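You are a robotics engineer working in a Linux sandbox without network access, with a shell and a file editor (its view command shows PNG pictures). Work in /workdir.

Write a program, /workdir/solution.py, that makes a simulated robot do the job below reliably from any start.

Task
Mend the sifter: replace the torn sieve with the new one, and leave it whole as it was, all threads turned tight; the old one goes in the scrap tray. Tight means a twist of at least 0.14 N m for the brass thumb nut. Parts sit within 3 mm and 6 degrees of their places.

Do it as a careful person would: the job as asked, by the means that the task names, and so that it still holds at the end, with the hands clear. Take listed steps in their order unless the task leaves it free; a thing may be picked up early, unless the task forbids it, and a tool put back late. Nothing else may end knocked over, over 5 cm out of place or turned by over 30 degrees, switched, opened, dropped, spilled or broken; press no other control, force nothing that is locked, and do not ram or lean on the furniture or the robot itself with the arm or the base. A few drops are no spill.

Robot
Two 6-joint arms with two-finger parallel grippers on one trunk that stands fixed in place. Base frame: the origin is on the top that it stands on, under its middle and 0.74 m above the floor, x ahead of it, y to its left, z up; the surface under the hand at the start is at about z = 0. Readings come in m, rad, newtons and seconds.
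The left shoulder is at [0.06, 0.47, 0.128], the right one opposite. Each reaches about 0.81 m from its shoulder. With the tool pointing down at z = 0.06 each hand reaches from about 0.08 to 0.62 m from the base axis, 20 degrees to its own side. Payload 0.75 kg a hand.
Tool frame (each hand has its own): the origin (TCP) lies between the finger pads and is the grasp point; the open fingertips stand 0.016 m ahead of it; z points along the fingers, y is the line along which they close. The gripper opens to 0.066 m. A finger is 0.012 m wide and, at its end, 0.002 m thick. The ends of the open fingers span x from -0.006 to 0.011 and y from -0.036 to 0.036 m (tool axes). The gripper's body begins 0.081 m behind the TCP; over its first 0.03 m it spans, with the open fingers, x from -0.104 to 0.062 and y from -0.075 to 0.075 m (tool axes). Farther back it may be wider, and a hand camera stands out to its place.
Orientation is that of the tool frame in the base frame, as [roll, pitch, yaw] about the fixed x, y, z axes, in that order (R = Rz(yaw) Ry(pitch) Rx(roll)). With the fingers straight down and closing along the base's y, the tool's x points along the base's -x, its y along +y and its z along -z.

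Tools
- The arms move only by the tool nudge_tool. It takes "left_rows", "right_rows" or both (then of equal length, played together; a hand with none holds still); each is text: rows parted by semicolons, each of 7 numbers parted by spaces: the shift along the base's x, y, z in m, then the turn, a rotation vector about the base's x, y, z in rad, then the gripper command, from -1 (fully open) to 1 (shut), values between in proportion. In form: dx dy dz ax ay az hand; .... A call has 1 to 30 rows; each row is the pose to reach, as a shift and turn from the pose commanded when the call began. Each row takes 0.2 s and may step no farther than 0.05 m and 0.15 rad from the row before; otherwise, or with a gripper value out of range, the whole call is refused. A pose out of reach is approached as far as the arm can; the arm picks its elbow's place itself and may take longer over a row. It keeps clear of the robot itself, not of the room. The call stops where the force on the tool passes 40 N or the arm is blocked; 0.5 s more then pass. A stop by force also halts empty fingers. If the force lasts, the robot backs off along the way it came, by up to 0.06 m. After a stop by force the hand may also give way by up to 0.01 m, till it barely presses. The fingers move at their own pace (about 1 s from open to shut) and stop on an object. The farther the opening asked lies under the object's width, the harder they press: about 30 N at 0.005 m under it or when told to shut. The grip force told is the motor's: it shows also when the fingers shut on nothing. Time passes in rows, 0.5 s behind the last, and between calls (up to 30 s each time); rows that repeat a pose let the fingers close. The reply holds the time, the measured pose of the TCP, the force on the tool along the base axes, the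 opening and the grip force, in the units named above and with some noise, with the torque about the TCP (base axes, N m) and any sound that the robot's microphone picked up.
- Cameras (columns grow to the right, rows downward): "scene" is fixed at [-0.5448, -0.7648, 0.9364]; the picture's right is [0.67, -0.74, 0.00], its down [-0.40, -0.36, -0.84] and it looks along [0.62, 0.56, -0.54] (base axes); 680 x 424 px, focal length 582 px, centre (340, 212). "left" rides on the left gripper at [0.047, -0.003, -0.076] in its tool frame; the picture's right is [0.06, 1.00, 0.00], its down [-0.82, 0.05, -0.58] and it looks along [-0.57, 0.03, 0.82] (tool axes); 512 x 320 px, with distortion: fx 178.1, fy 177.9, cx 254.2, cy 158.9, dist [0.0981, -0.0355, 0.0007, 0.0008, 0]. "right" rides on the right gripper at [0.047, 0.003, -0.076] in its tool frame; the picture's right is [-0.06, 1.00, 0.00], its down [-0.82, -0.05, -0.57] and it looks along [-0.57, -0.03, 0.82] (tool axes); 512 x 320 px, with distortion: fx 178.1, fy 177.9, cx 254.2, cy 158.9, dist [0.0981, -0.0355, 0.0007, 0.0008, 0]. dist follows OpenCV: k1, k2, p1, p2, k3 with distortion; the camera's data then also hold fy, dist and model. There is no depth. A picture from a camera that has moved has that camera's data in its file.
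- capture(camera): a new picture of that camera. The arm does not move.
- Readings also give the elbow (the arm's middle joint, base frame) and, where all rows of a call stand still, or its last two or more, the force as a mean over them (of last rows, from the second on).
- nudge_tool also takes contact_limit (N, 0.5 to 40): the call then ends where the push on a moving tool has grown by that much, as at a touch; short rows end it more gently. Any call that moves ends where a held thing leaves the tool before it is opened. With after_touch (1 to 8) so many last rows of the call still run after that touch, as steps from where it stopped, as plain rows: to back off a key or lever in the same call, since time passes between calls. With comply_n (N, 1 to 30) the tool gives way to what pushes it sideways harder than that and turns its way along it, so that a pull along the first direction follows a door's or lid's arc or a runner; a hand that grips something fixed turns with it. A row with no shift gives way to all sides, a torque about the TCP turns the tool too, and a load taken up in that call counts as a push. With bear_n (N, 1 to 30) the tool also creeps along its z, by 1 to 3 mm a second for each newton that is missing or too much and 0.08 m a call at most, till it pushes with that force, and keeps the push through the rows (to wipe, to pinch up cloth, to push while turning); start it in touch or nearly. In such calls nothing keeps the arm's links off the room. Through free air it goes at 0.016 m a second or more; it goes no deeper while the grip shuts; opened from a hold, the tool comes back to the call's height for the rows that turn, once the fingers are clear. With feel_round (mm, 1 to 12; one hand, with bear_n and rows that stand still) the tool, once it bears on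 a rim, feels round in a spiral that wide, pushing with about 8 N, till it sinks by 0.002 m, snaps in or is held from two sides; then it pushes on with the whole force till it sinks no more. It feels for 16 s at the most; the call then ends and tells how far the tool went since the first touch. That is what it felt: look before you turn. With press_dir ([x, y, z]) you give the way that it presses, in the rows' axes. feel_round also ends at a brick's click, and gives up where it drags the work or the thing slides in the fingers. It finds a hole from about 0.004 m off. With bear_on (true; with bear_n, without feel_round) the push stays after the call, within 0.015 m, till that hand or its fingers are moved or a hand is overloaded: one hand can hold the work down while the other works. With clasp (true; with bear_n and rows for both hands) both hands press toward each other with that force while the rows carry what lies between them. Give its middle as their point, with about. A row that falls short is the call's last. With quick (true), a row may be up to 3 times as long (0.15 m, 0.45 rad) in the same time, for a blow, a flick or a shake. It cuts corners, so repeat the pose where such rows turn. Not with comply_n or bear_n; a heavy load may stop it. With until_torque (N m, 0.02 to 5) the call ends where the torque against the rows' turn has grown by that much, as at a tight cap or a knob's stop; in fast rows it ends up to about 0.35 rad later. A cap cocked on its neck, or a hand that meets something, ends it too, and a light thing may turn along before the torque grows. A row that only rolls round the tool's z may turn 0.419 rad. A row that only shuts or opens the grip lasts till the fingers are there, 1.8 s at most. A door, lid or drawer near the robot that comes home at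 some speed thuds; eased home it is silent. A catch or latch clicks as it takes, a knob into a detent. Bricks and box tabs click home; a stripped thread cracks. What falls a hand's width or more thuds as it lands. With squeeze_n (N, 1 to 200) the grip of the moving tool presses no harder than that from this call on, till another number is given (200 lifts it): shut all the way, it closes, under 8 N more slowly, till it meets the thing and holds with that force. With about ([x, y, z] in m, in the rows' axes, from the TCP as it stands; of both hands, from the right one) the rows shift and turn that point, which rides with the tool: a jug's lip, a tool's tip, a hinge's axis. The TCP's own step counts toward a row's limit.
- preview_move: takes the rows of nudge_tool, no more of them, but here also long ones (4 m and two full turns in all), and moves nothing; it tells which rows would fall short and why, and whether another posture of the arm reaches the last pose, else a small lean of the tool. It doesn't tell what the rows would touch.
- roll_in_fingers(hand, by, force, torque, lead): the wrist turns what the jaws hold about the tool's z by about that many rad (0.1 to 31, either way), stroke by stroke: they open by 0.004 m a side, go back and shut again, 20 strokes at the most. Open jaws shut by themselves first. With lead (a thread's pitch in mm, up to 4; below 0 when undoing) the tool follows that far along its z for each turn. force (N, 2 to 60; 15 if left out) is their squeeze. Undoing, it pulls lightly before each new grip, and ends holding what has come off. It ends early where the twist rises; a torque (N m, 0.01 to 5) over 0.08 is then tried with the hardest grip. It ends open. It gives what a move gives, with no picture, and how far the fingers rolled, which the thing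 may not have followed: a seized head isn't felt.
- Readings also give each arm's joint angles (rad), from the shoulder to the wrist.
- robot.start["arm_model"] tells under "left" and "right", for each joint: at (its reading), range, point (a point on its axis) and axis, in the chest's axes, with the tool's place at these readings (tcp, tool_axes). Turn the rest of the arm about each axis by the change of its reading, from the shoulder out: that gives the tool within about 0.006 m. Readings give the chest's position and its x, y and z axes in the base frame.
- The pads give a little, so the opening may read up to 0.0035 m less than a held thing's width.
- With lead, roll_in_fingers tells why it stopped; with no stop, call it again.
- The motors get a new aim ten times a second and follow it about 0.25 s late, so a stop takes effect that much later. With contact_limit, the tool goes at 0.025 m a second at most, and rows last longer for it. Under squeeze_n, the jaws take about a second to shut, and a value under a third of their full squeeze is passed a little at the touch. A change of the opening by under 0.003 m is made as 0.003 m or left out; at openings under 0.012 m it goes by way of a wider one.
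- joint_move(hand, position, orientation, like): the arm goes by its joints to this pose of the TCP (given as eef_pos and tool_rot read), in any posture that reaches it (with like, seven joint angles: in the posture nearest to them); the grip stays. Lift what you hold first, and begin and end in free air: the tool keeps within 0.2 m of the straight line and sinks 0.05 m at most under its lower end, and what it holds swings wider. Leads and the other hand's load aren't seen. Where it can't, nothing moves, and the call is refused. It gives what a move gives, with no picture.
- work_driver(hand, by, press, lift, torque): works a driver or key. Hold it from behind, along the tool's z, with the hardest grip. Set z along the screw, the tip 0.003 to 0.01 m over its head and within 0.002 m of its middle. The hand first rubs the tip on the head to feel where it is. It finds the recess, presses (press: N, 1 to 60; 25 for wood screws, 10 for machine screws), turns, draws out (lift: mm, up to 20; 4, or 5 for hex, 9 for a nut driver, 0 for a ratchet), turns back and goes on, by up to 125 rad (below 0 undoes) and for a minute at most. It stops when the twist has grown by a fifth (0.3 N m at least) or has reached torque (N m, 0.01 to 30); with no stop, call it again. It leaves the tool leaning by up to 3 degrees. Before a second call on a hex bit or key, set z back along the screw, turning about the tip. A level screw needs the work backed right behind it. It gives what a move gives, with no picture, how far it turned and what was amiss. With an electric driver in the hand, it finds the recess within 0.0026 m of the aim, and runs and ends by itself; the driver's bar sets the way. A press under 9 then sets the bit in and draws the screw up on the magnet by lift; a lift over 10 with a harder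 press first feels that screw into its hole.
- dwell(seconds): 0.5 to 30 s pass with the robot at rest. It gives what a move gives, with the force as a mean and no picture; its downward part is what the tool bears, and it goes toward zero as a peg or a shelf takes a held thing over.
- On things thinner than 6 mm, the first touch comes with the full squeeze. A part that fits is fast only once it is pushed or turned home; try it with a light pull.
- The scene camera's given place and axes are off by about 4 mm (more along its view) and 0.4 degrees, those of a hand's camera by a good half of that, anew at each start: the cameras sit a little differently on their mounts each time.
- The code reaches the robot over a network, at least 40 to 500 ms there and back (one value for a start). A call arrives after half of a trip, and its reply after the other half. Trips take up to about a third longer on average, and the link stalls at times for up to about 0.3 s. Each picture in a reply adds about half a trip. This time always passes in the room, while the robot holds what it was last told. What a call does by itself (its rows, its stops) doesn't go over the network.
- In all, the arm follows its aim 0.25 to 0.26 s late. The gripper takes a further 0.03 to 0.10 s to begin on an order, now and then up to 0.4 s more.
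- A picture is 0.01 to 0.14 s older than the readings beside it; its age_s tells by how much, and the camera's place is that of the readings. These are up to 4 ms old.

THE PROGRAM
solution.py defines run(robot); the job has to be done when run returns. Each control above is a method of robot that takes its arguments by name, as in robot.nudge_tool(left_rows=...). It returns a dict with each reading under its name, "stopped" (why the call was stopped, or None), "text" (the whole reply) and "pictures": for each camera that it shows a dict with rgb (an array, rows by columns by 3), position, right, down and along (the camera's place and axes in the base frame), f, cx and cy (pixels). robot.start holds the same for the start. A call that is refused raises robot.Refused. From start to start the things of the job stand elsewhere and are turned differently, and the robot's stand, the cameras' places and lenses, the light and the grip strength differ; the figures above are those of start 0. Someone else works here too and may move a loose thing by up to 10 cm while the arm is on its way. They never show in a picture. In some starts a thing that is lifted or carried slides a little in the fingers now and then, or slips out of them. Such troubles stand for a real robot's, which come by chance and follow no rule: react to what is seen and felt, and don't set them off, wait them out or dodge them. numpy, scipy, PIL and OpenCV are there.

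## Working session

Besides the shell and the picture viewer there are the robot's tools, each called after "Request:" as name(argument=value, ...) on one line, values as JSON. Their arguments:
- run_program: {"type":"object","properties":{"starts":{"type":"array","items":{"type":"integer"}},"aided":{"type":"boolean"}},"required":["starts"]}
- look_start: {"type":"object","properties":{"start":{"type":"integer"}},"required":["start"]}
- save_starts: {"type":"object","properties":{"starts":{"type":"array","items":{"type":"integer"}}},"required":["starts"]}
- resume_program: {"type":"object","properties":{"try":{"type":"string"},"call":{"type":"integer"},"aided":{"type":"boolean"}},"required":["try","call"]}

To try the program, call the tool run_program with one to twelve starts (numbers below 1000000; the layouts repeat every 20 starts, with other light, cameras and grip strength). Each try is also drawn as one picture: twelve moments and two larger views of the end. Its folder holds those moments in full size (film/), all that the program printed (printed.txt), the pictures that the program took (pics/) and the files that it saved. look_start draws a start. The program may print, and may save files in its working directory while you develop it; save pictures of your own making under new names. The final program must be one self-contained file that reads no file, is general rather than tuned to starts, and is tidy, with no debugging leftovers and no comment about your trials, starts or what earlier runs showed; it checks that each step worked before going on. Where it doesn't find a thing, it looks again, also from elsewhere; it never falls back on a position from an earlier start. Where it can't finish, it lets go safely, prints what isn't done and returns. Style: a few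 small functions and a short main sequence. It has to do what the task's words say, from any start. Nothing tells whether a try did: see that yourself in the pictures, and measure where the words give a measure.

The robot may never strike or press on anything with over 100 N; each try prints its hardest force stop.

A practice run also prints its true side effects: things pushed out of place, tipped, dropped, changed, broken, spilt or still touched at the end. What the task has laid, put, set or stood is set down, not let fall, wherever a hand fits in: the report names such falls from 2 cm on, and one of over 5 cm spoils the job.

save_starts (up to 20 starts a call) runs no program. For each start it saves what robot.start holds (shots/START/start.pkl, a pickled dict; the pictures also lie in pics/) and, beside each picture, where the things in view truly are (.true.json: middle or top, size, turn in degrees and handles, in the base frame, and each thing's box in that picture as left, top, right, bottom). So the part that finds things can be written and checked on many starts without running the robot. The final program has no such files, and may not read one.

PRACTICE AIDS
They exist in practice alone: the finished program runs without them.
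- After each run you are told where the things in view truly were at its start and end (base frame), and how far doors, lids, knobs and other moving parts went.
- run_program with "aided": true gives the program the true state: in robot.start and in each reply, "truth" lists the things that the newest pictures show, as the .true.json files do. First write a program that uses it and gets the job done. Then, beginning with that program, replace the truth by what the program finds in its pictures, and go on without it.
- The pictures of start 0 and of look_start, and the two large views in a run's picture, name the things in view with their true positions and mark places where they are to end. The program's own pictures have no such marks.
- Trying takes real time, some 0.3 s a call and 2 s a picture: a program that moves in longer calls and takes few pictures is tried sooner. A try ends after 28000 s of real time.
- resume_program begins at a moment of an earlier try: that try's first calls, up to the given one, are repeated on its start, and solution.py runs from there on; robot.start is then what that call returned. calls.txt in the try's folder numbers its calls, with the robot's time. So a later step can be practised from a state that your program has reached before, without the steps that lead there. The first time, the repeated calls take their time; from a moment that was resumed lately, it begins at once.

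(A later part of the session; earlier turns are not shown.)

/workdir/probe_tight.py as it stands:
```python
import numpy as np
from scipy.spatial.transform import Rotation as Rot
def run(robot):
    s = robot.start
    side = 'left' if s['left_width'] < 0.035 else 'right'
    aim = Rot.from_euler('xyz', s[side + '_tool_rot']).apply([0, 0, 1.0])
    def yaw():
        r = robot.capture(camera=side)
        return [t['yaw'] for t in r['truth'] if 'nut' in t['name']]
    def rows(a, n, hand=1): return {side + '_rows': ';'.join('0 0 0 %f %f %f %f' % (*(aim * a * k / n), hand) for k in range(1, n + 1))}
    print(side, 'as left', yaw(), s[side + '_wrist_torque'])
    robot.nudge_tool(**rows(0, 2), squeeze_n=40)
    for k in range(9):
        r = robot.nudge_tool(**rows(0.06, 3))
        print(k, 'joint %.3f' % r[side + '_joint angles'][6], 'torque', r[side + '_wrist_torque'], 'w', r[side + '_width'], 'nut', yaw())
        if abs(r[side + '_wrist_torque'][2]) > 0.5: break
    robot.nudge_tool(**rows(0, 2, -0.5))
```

View /workdir/tmp/a.png

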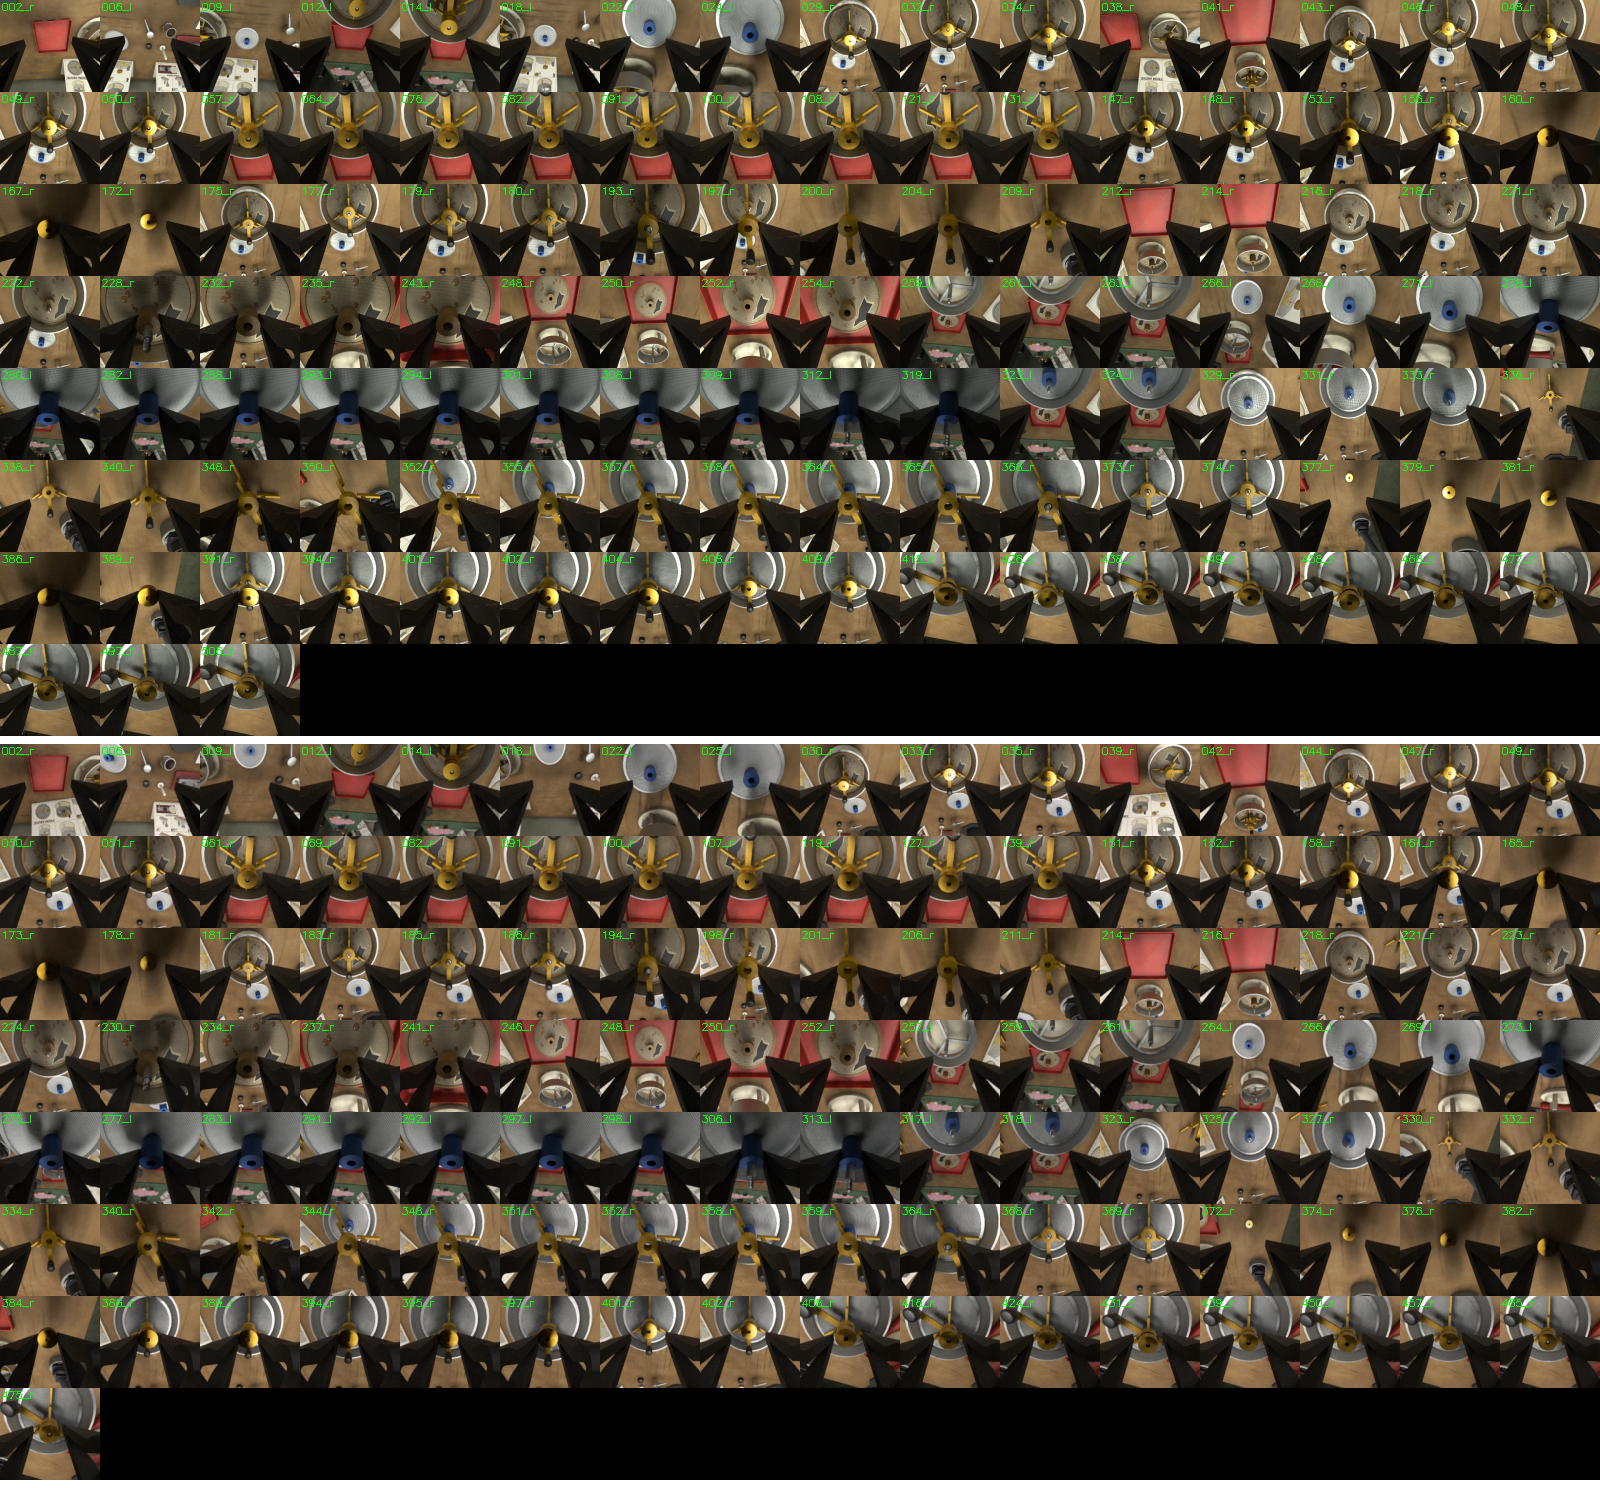

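View /workdir/tmp/b.png

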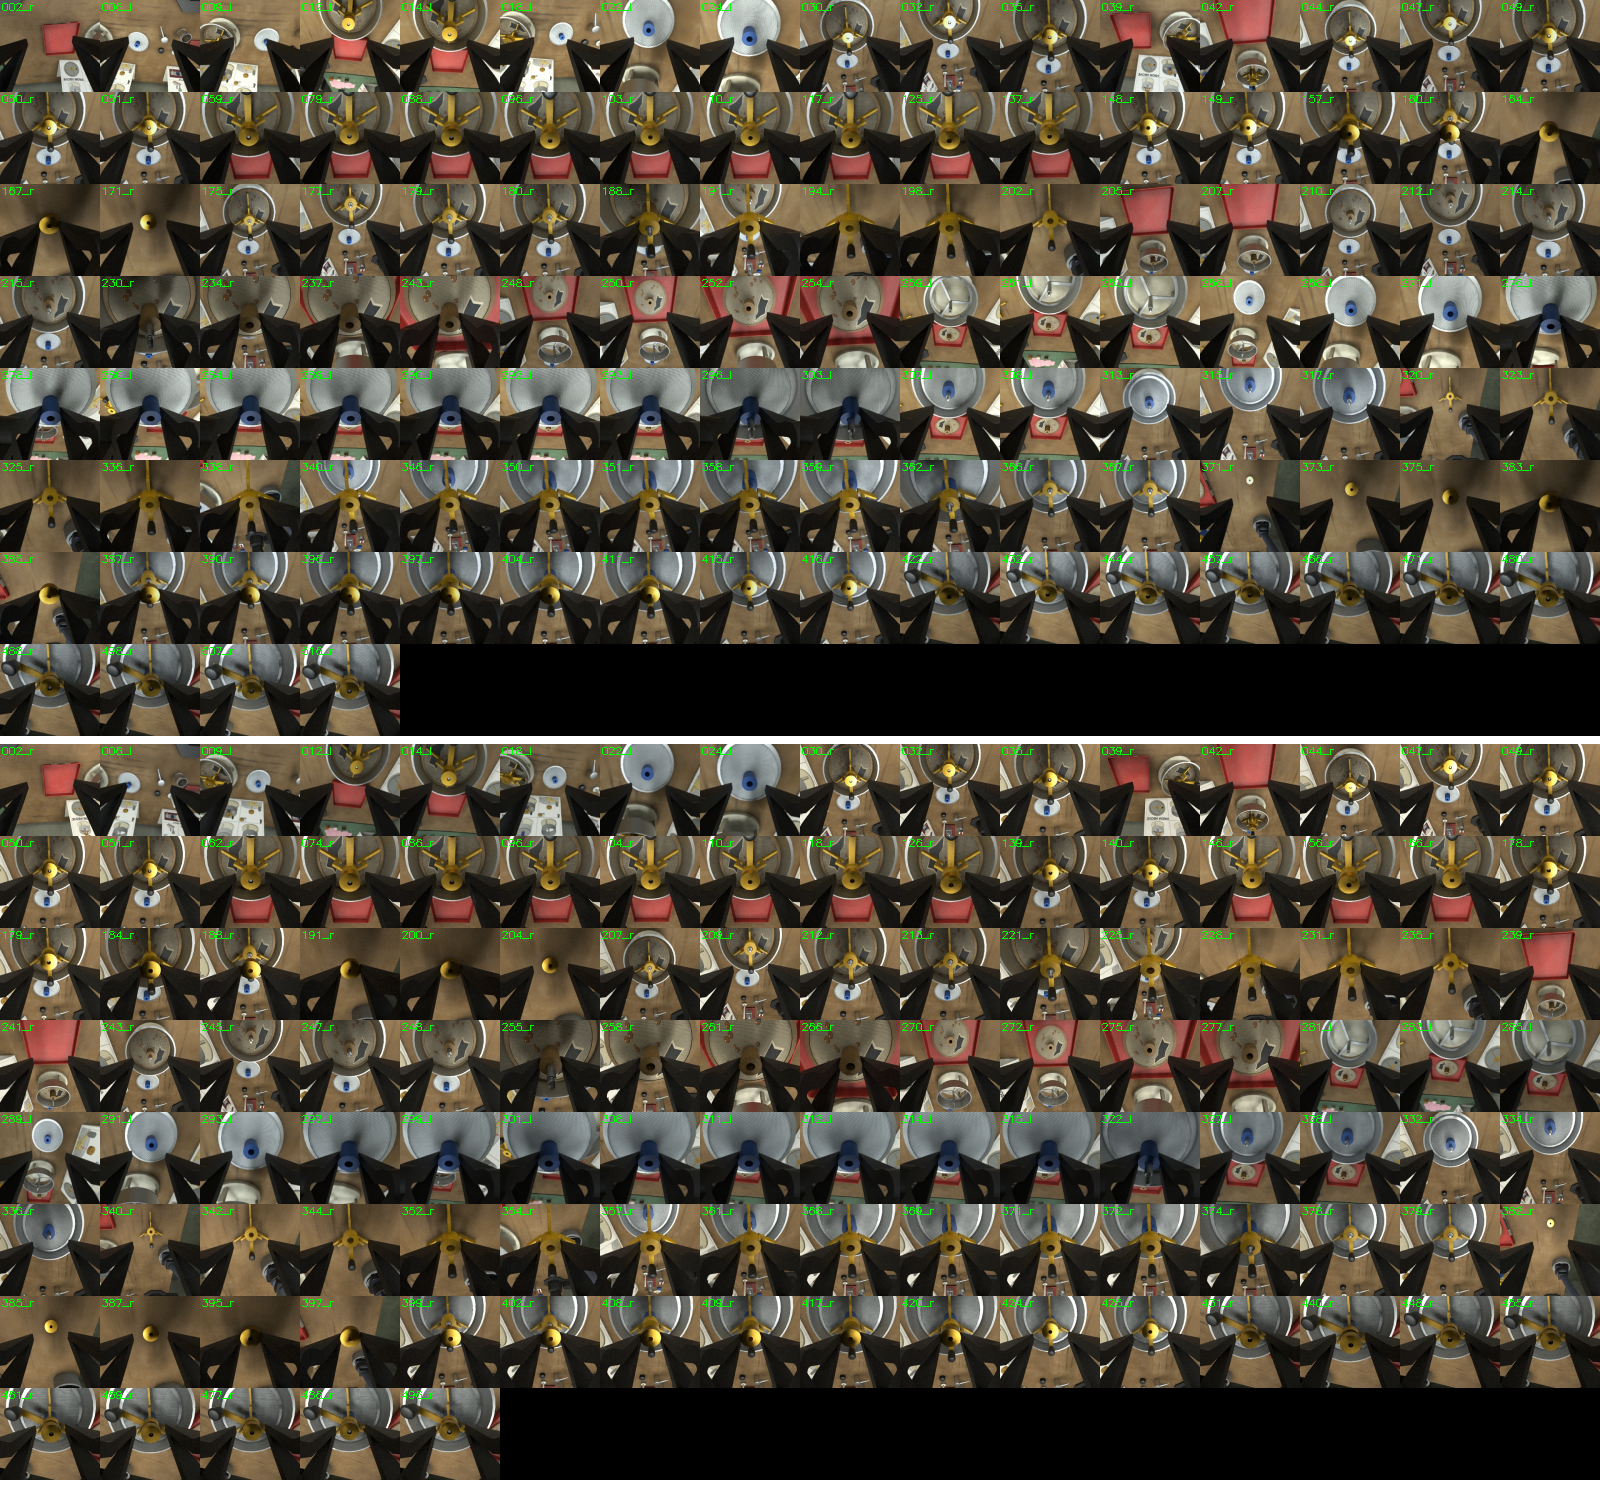

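View /workdir/tmp/c.png

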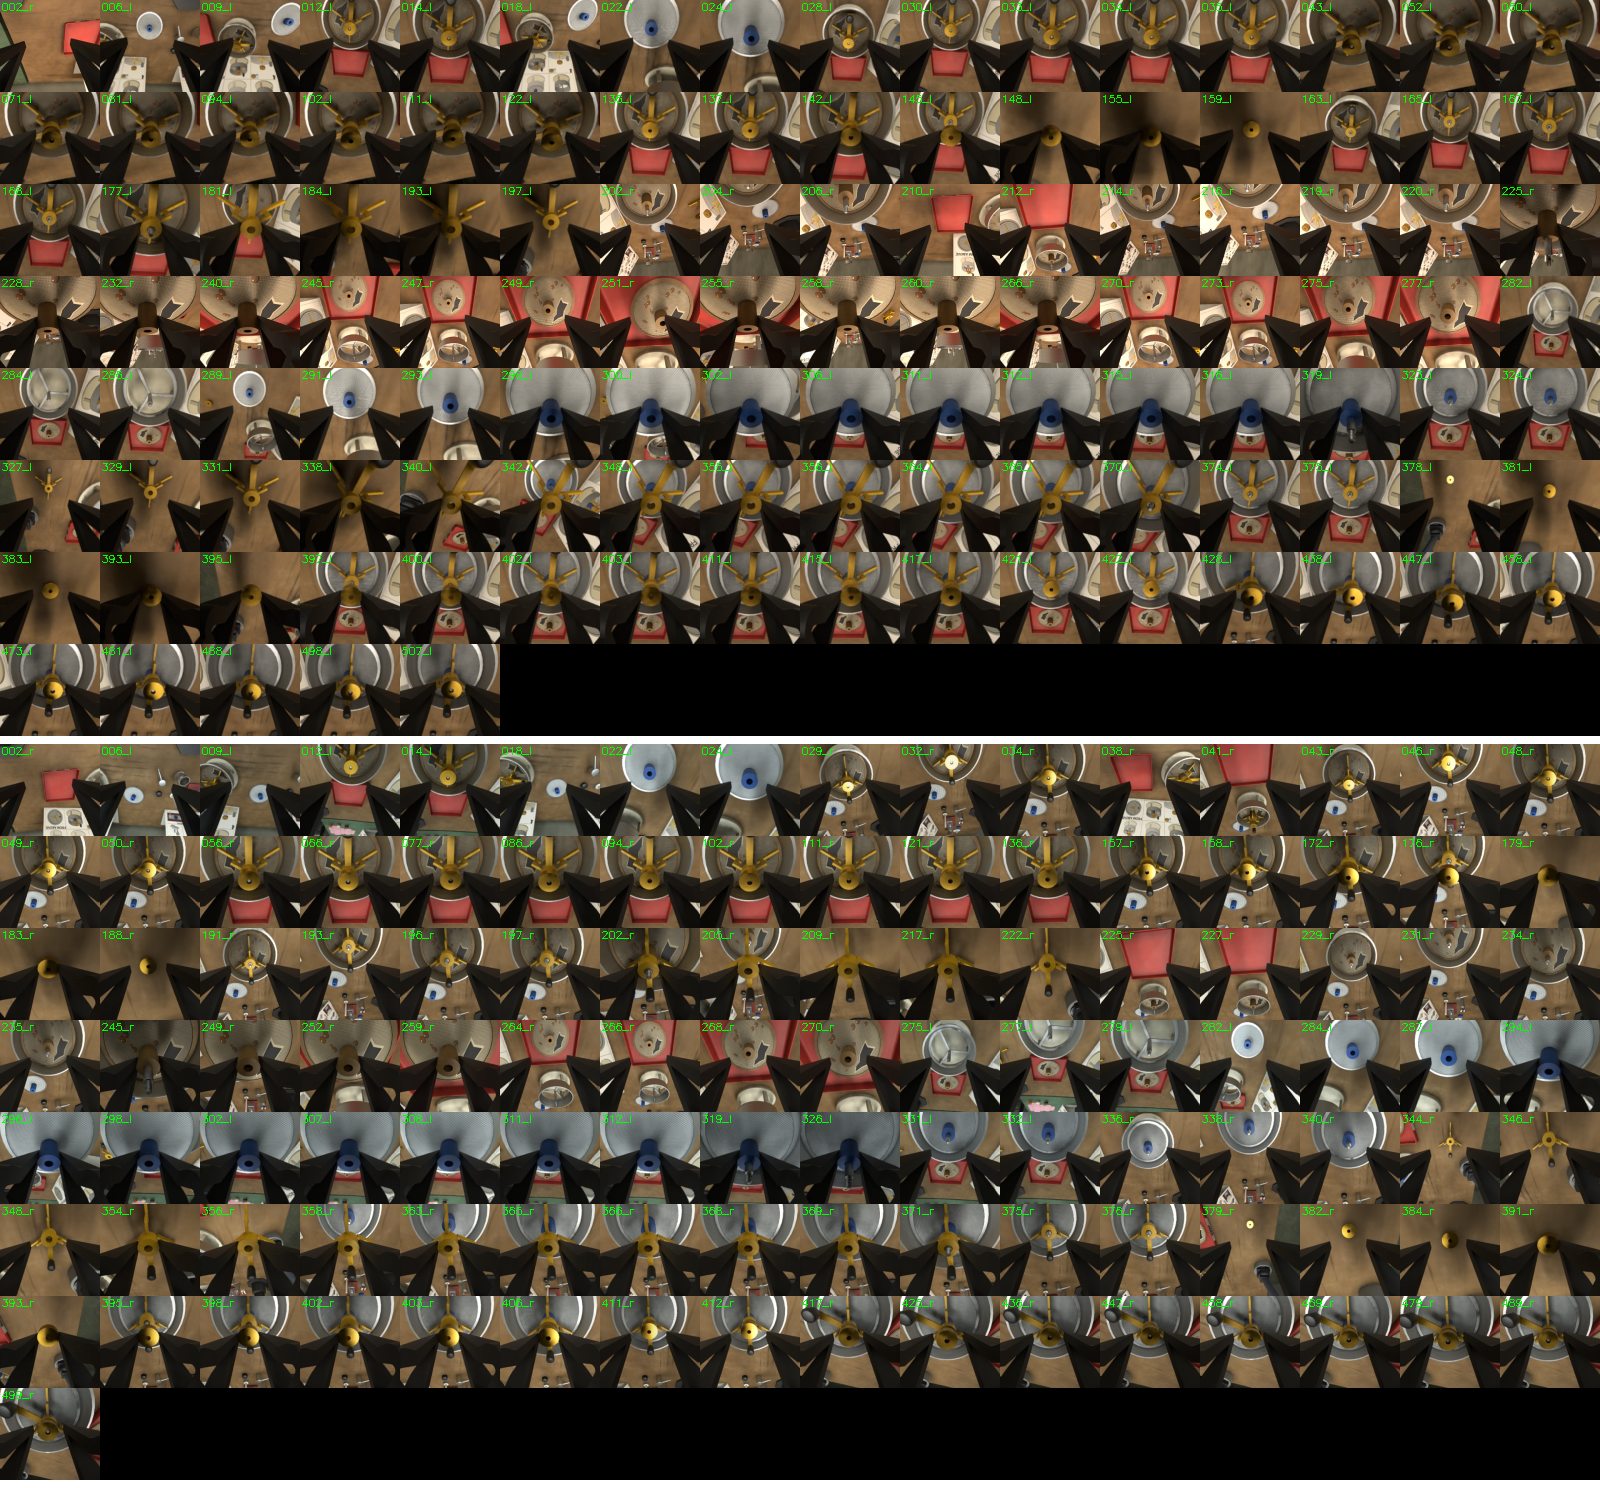

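```bash
cd /workdir && python3 - <<'E'
import cv2, numpy as np, glob
rows=[]
for s,ns in ((119,(248,253,255,257,259)),(121,(226,231,233,235,237)),(117,(264,268,271,273,275)),(120,(240,245,247,249,251))):
    ims=[]
    for n in ns:
        f=glob.glob(f'runs/042_start{s}/pics/{n:03d}_*.png')[0]
        im=cv2.imread(f)[0:260,96:416].copy(); cv2.putText(im,f'{s} {n}',(2,14),0,0.5,(0,255,0),1); ims.append(im)
    rows.append(np.hstack(ims))
cv2.imwrite('tmp/a.png',np.vstack(rows))
E
for d in runs/03[067]_* runs/02[79]_*; do n=$(grep -c "pick torn" $d/out.txt); [ $n -gt 1 ] && echo "$d picks=$n"; done
```

```text
runs/030_start65 picks=2
runs/037_start88 picks=2
runs/027_start45 picks=2
runs/029_start49 picks=2
runs/029_start51 picks=2
runs/029_start63 picks=2
```

View /workdir/tmp/a.png

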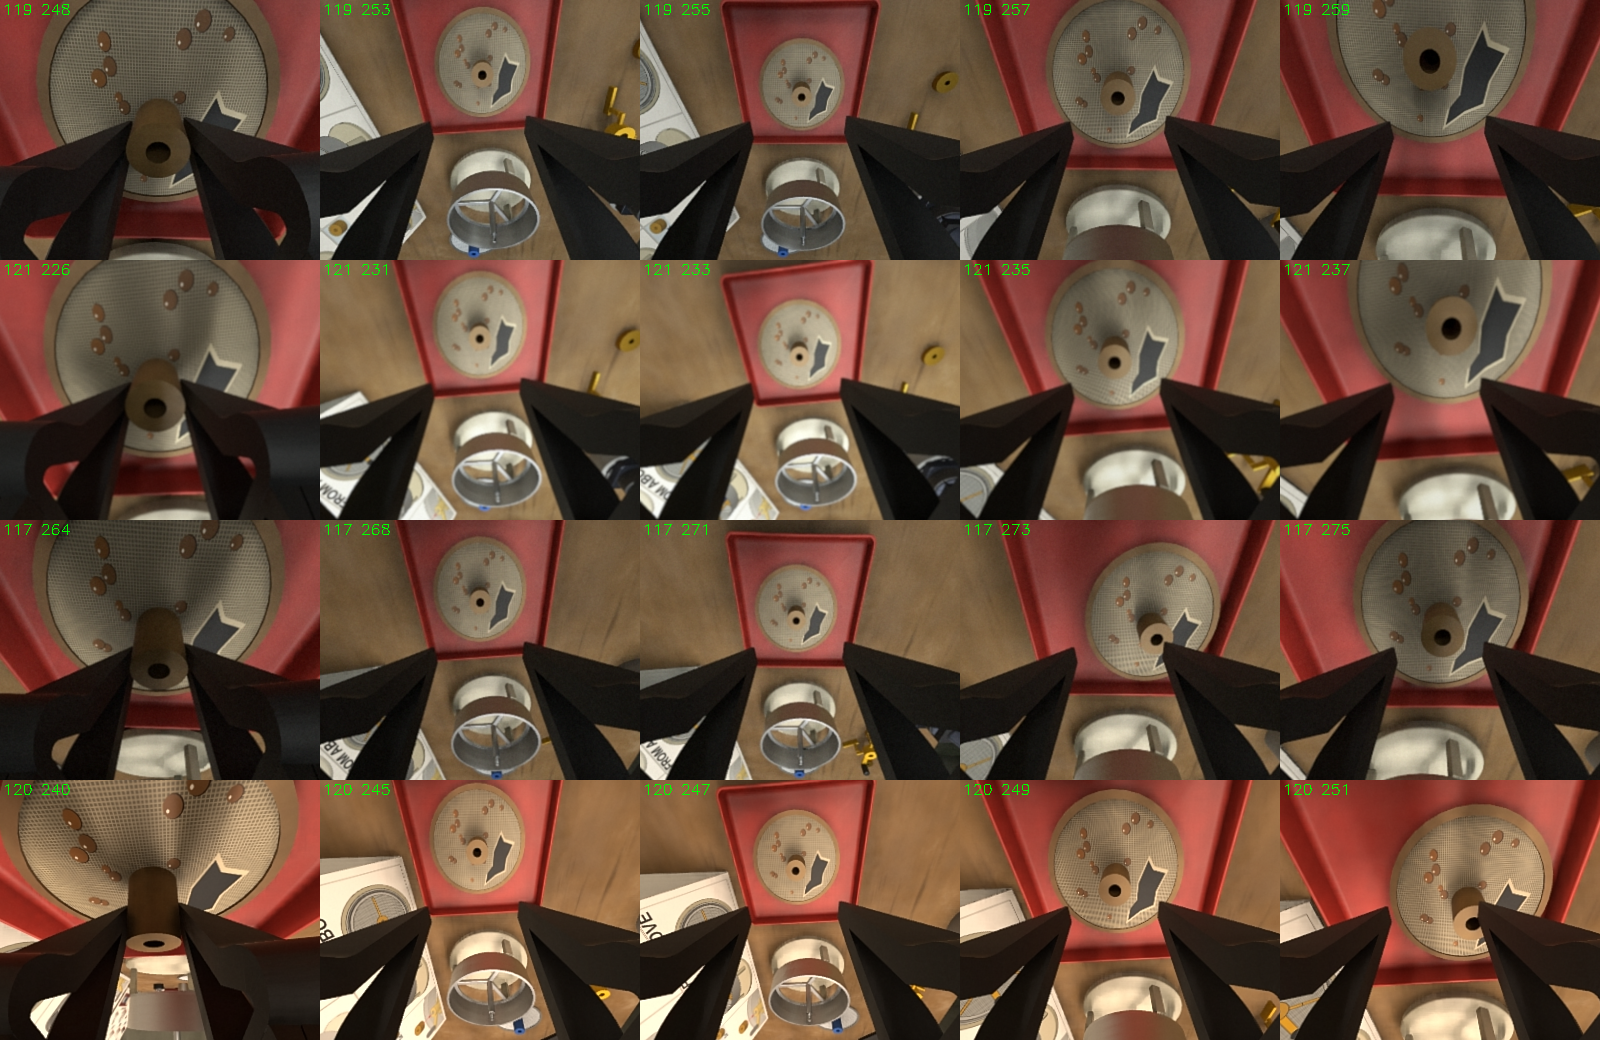

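```bash
cd /workdir && cp probe_tight.py solution.py && for s in 112 114 118; do tail -14 runs/042_start$s/calls.txt | tr '\n' ';'; echo; done
```

```text
562 792.2 s nudge_tool;563 793.2 s nudge_tool;564 794.2 s nudge_tool;565 795.5 s nudge_tool;566 796.9 s nudge_tool;567 798.1 s nudge_tool;568 799.5 s nudge_tool;569 801.1 s nudge_tool;570 803.1 s nudge_tool;571 804.0 s nudge_tool;572 805.0 s nudge_tool;573 806.0 s nudge_tool;574 807.8 s nudge_tool;575 811.6 s nudge_tool;
458 660.5 s nudge_tool;459 660.6 s capture;460 661.8 s nudge_tool;461 663.2 s nudge_tool;462 665.0 s nudge_tool;463 666.2 s nudge_tool;464 667.6 s nudge_tool;465 668.6 s nudge_tool;466 670.4 s nudge_tool;467 671.4 s nudge_tool;468 672.4 s nudge_tool;469 673.4 s nudge_tool;470 675.4 s nudge_tool;471 679.1 s nudge_tool;
448 686.3 s nudge_tool;449 687.4 s nudge_tool;450 688.4 s nudge_tool;451 690.0 s nudge_tool;452 693.8 s nudge_tool;453 695.0 s nudge_tool;454 696.5 s nudge_tool;455 698.2 s nudge_tool;456 700.0 s nudge_tool;457 701.1 s nudge_tool;458 702.1 s nudge_tool;459 703.2 s nudge_tool;460 705.0 s nudge_tool;461 708.9 s nudge_tool;
```

Request:
resume_program(try="042_start114", call=462, aided=true)

```text
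start 114: the program ran to its end; ended at 669 s after 5 calls; force stops 0; side effects: none; picture: runs/043_start114/film.png
truly, at the start (base frame, m): new sieve middle [0.363, 0.126, 0.02], turned 179.0 degrees; yellow sweeper middle [0.315, -0.058, 0.104], turned -90.0 degrees; brass thumb nut middle [0.315, -0.06, 0.132], turned -90.0 degrees; torn sieve middle [0.315, -0.06, 0.084], turned -90.0 degrees; scrap tray top [0.32, -0.28, 0.004], turned -90.0 degrees; white piston middle [0.375, 0.4, 0.059], turned -90.0 degrees; scrap tray middle [0.32, -0.28, 0.015], turned -90.0 degrees; filler base middle [0.345, 0.59, 0.035], turned -90.0 degrees; leaflet middle [0.604, 0.59, 0.133], turned -90.0 degrees; black push cap middle [0.375, 0.315, 0.011], turned -90.0 degrees; filling nozzle middle [0.261, 0.304, 0.025], turned -65.0 degrees; sifter stand middle [0.315, -0.06, 0.068], turned -90.0 degrees; cream hopper middle [0.365, 0.8, 0.06], turned -90.0 degrees; leaflet middle [0.598, -0.002, 0.133], turned -93.0 degrees
truly, at the end (base frame, m): new sieve middle [0.315, -0.059, 0.084], turned 178.0 degrees; yellow sweeper middle [0.315, -0.058, 0.104], turned -91.0 degrees; brass thumb nut middle [0.315, -0.06, 0.132], turned 92.0 degrees; torn sieve middle [0.319, -0.274, 0.024], turned -90.0 degrees; scrap tray top [0.32, -0.28, 0.004], turned -90.0 degrees; sifter stand middle [0.315, -0.06, 0.068], turned -90.0 degrees; scrap tray middle [0.32, -0.28, 0.015], turned -90.0 degrees; leaflet middle [0.598, -0.002, 0.133], turned -93.0 degrees; filling nozzle middle [0.261, 0.304, 0.025], turned -65.0 degrees; white piston middle [0.375, 0.4, 0.059], turned -90.0 degrees; black push cap middle [0.375, 0.315, 0.011], turned -90.0 degrees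; filler base middle [0.345, 0.59, 0.035], turned -90.0 degrees
right as left [92.0] [0.03, 0.05, -0.06]
0 joint -2.410 torque [0.06, 0.07, 0.53] w 0.0256 nut [92.0]
```

Request:
resume_program(try="042_start112", call=566, aided=true)

```text
start 112: the program ran to its end; ended at 803 s after 9 calls; force stops 0; side effects: none; picture: runs/044_start112/film.png
truly, at the start (base frame, m): new sieve middle [0.346, 0.169, 0.02], turned -83.0 degrees; yellow sweeper middle [0.315, -0.008, 0.104], turned -90.0 degrees; brass thumb nut middle [0.315, -0.01, 0.132], turned -90.0 degrees; torn sieve middle [0.315, -0.01, 0.084], turned -90.0 degrees; scrap tray top [0.32, -0.23, 0.004], turned -90.0 degrees; sifter stand middle [0.315, -0.01, 0.068], turned -90.0 degrees; scrap tray middle [0.32, -0.23, 0.015], turned -90.0 degrees; filling nozzle middle [0.261, 0.354, 0.025], turned -65.0 degrees; leaflet middle [0.572, -0.131, 0.133], turned -80.0 degrees; black push cap middle [0.375, 0.365, 0.011], turned -90.0 degrees; pump barrel middle [0.255, 0.45, 0.043], turned -90.0 degrees; white piston middle [0.375, 0.45, 0.059], turned -90.0 degrees
truly, at the end (base frame, m): new sieve middle [0.318, -0.009, 0.084], turned -80.0 degrees; yellow sweeper middle [0.318, -0.007, 0.104], turned -91.0 degrees; brass thumb nut middle [0.317, -0.009, 0.132], turned 86.0 degrees; torn sieve middle [0.321, -0.228, 0.024], turned -92.0 degrees; scrap tray top [0.32, -0.23, 0.004], turned -90.0 degrees; sifter stand middle [0.317, -0.009, 0.068], turned -89.0 degrees; scrap tray middle [0.32, -0.23, 0.015], turned -90.0 degrees; leaflet middle [0.572, -0.131, 0.133], turned -80.0 degrees; filling nozzle middle [0.261, 0.354, 0.025], turned -65.0 degrees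; pump barrel middle [0.255, 0.45, 0.043], turned -90.0 degrees; black push cap middle [0.375, 0.365, 0.011], turned -90.0 degrees; white piston middle [0.375, 0.45, 0.059], turned -90.0 degrees
right as left [92.0] [-0.01, 0.08, -0.29]
0 joint -2.445 torque [0.17, 0.04, 0.29] w 0.025 nut [90.0]
1 joint -2.384 torque [0.12, 0.1, 0.32] w 0.025 nut [86.0]
2 joint -2.337 torque [0.1, 0.02, 0.51] w 0.025 nut [86.0]
```

Request:
resume_program(try="042_start118", call=452, aided=true)

```text
start 118: the program ran to its end; ended at 711 s after 21 calls; force stops 0; side effects: none; picture: runs/045_start118/film.png
truly, at the start (base frame, m): new sieve middle [0.336, 0.184, 0.02], turned -160.0 degrees; yellow sweeper middle [0.315, -0.008, 0.104], turned -90.0 degrees; brass thumb nut middle [0.315, -0.01, 0.132], turned -90.0 degrees; torn sieve middle [0.315, -0.01, 0.084], turned -90.0 degrees; scrap tray top [0.32, -0.23, 0.004], turned -90.0 degrees; sifter stand middle [0.315, -0.01, 0.068], turned -90.0 degrees; scrap tray middle [0.32, -0.23, 0.015], turned -90.0 degrees; leaflet middle [0.564, 0.04, 0.133], turned -88.0 degrees; filling nozzle middle [0.261, 0.354, 0.025], turned -65.0 degrees; black push cap middle [0.375, 0.365, 0.011], turned -90.0 degrees
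truly, at the end (base frame, m): new sieve middle [0.315, -0.01, 0.084], turned -154.0 degrees; yellow sweeper middle [0.315, -0.008, 0.104], turned -89.0 degrees; brass thumb nut middle [0.315, -0.01, 0.132], turned -57.0 degrees; torn sieve middle [0.32, -0.229, 0.024], turned -89.0 degrees; scrap tray top [0.32, -0.23, 0.004], turned -90.0 degrees; sifter stand middle [0.315, -0.01, 0.068], turned -90.0 degrees; leaflet middle [0.564, 0.04, 0.133], turned -88.0 degrees; scrap tray middle [0.32, -0.23, 0.015], turned -90.0 degrees; filling nozzle middle [0.261, 0.354, 0.025], turned -65.0 degrees; pump barrel middle [0.255, 0.45, 0.043], turned -90.0 degrees; black push cap middle [0.375, 0.365, 0.011], turned -90.0 degrees; white piston middle [0.375, 0.45, 0.059], turned -90.0 degrees
right as left [-55.0] [0.0, 0.02, -0.13]
0 joint -2.206 torque [-0.03, 0.04, 0.3] w 0.0252 nut [-56.0]
1 joint -2.149 torque [-0.05, 0.1, 0.48] w 0.0255 nut [-57.0]
2 joint -2.091 torque [-0.07, 0.09, 0.42] w 0.0258 nut [-57.0]
3 joint -2.028 torque [0.16, -0.04, 0.42] w 0.0258 nut [-57.0]
4 joint -1.960 torque [0.16, -0.14, 0.21] w 0.0255 nut [-57.0]
5 joint -1.894 torque [-0.05, 0.0, -0.05] w 0.0223 nut [-57.0]
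6 joint -1.838 torque [0.14, -0.15, 0.11] w 0.02 nut [-57.0]
7 joint -1.780 torque [-0.18, 0.02, 0.17] w 0.0194 nut [-57.0]
8 joint -1.710 torque [0.1, -0.2, 0.0] w 0.0128 nut [-56.0]
```

```bash
cd /workdir && cp final_042.py solution.py && cmp solution.py runs/042_start123/solution.py && echo restored
```

```text
restored
```

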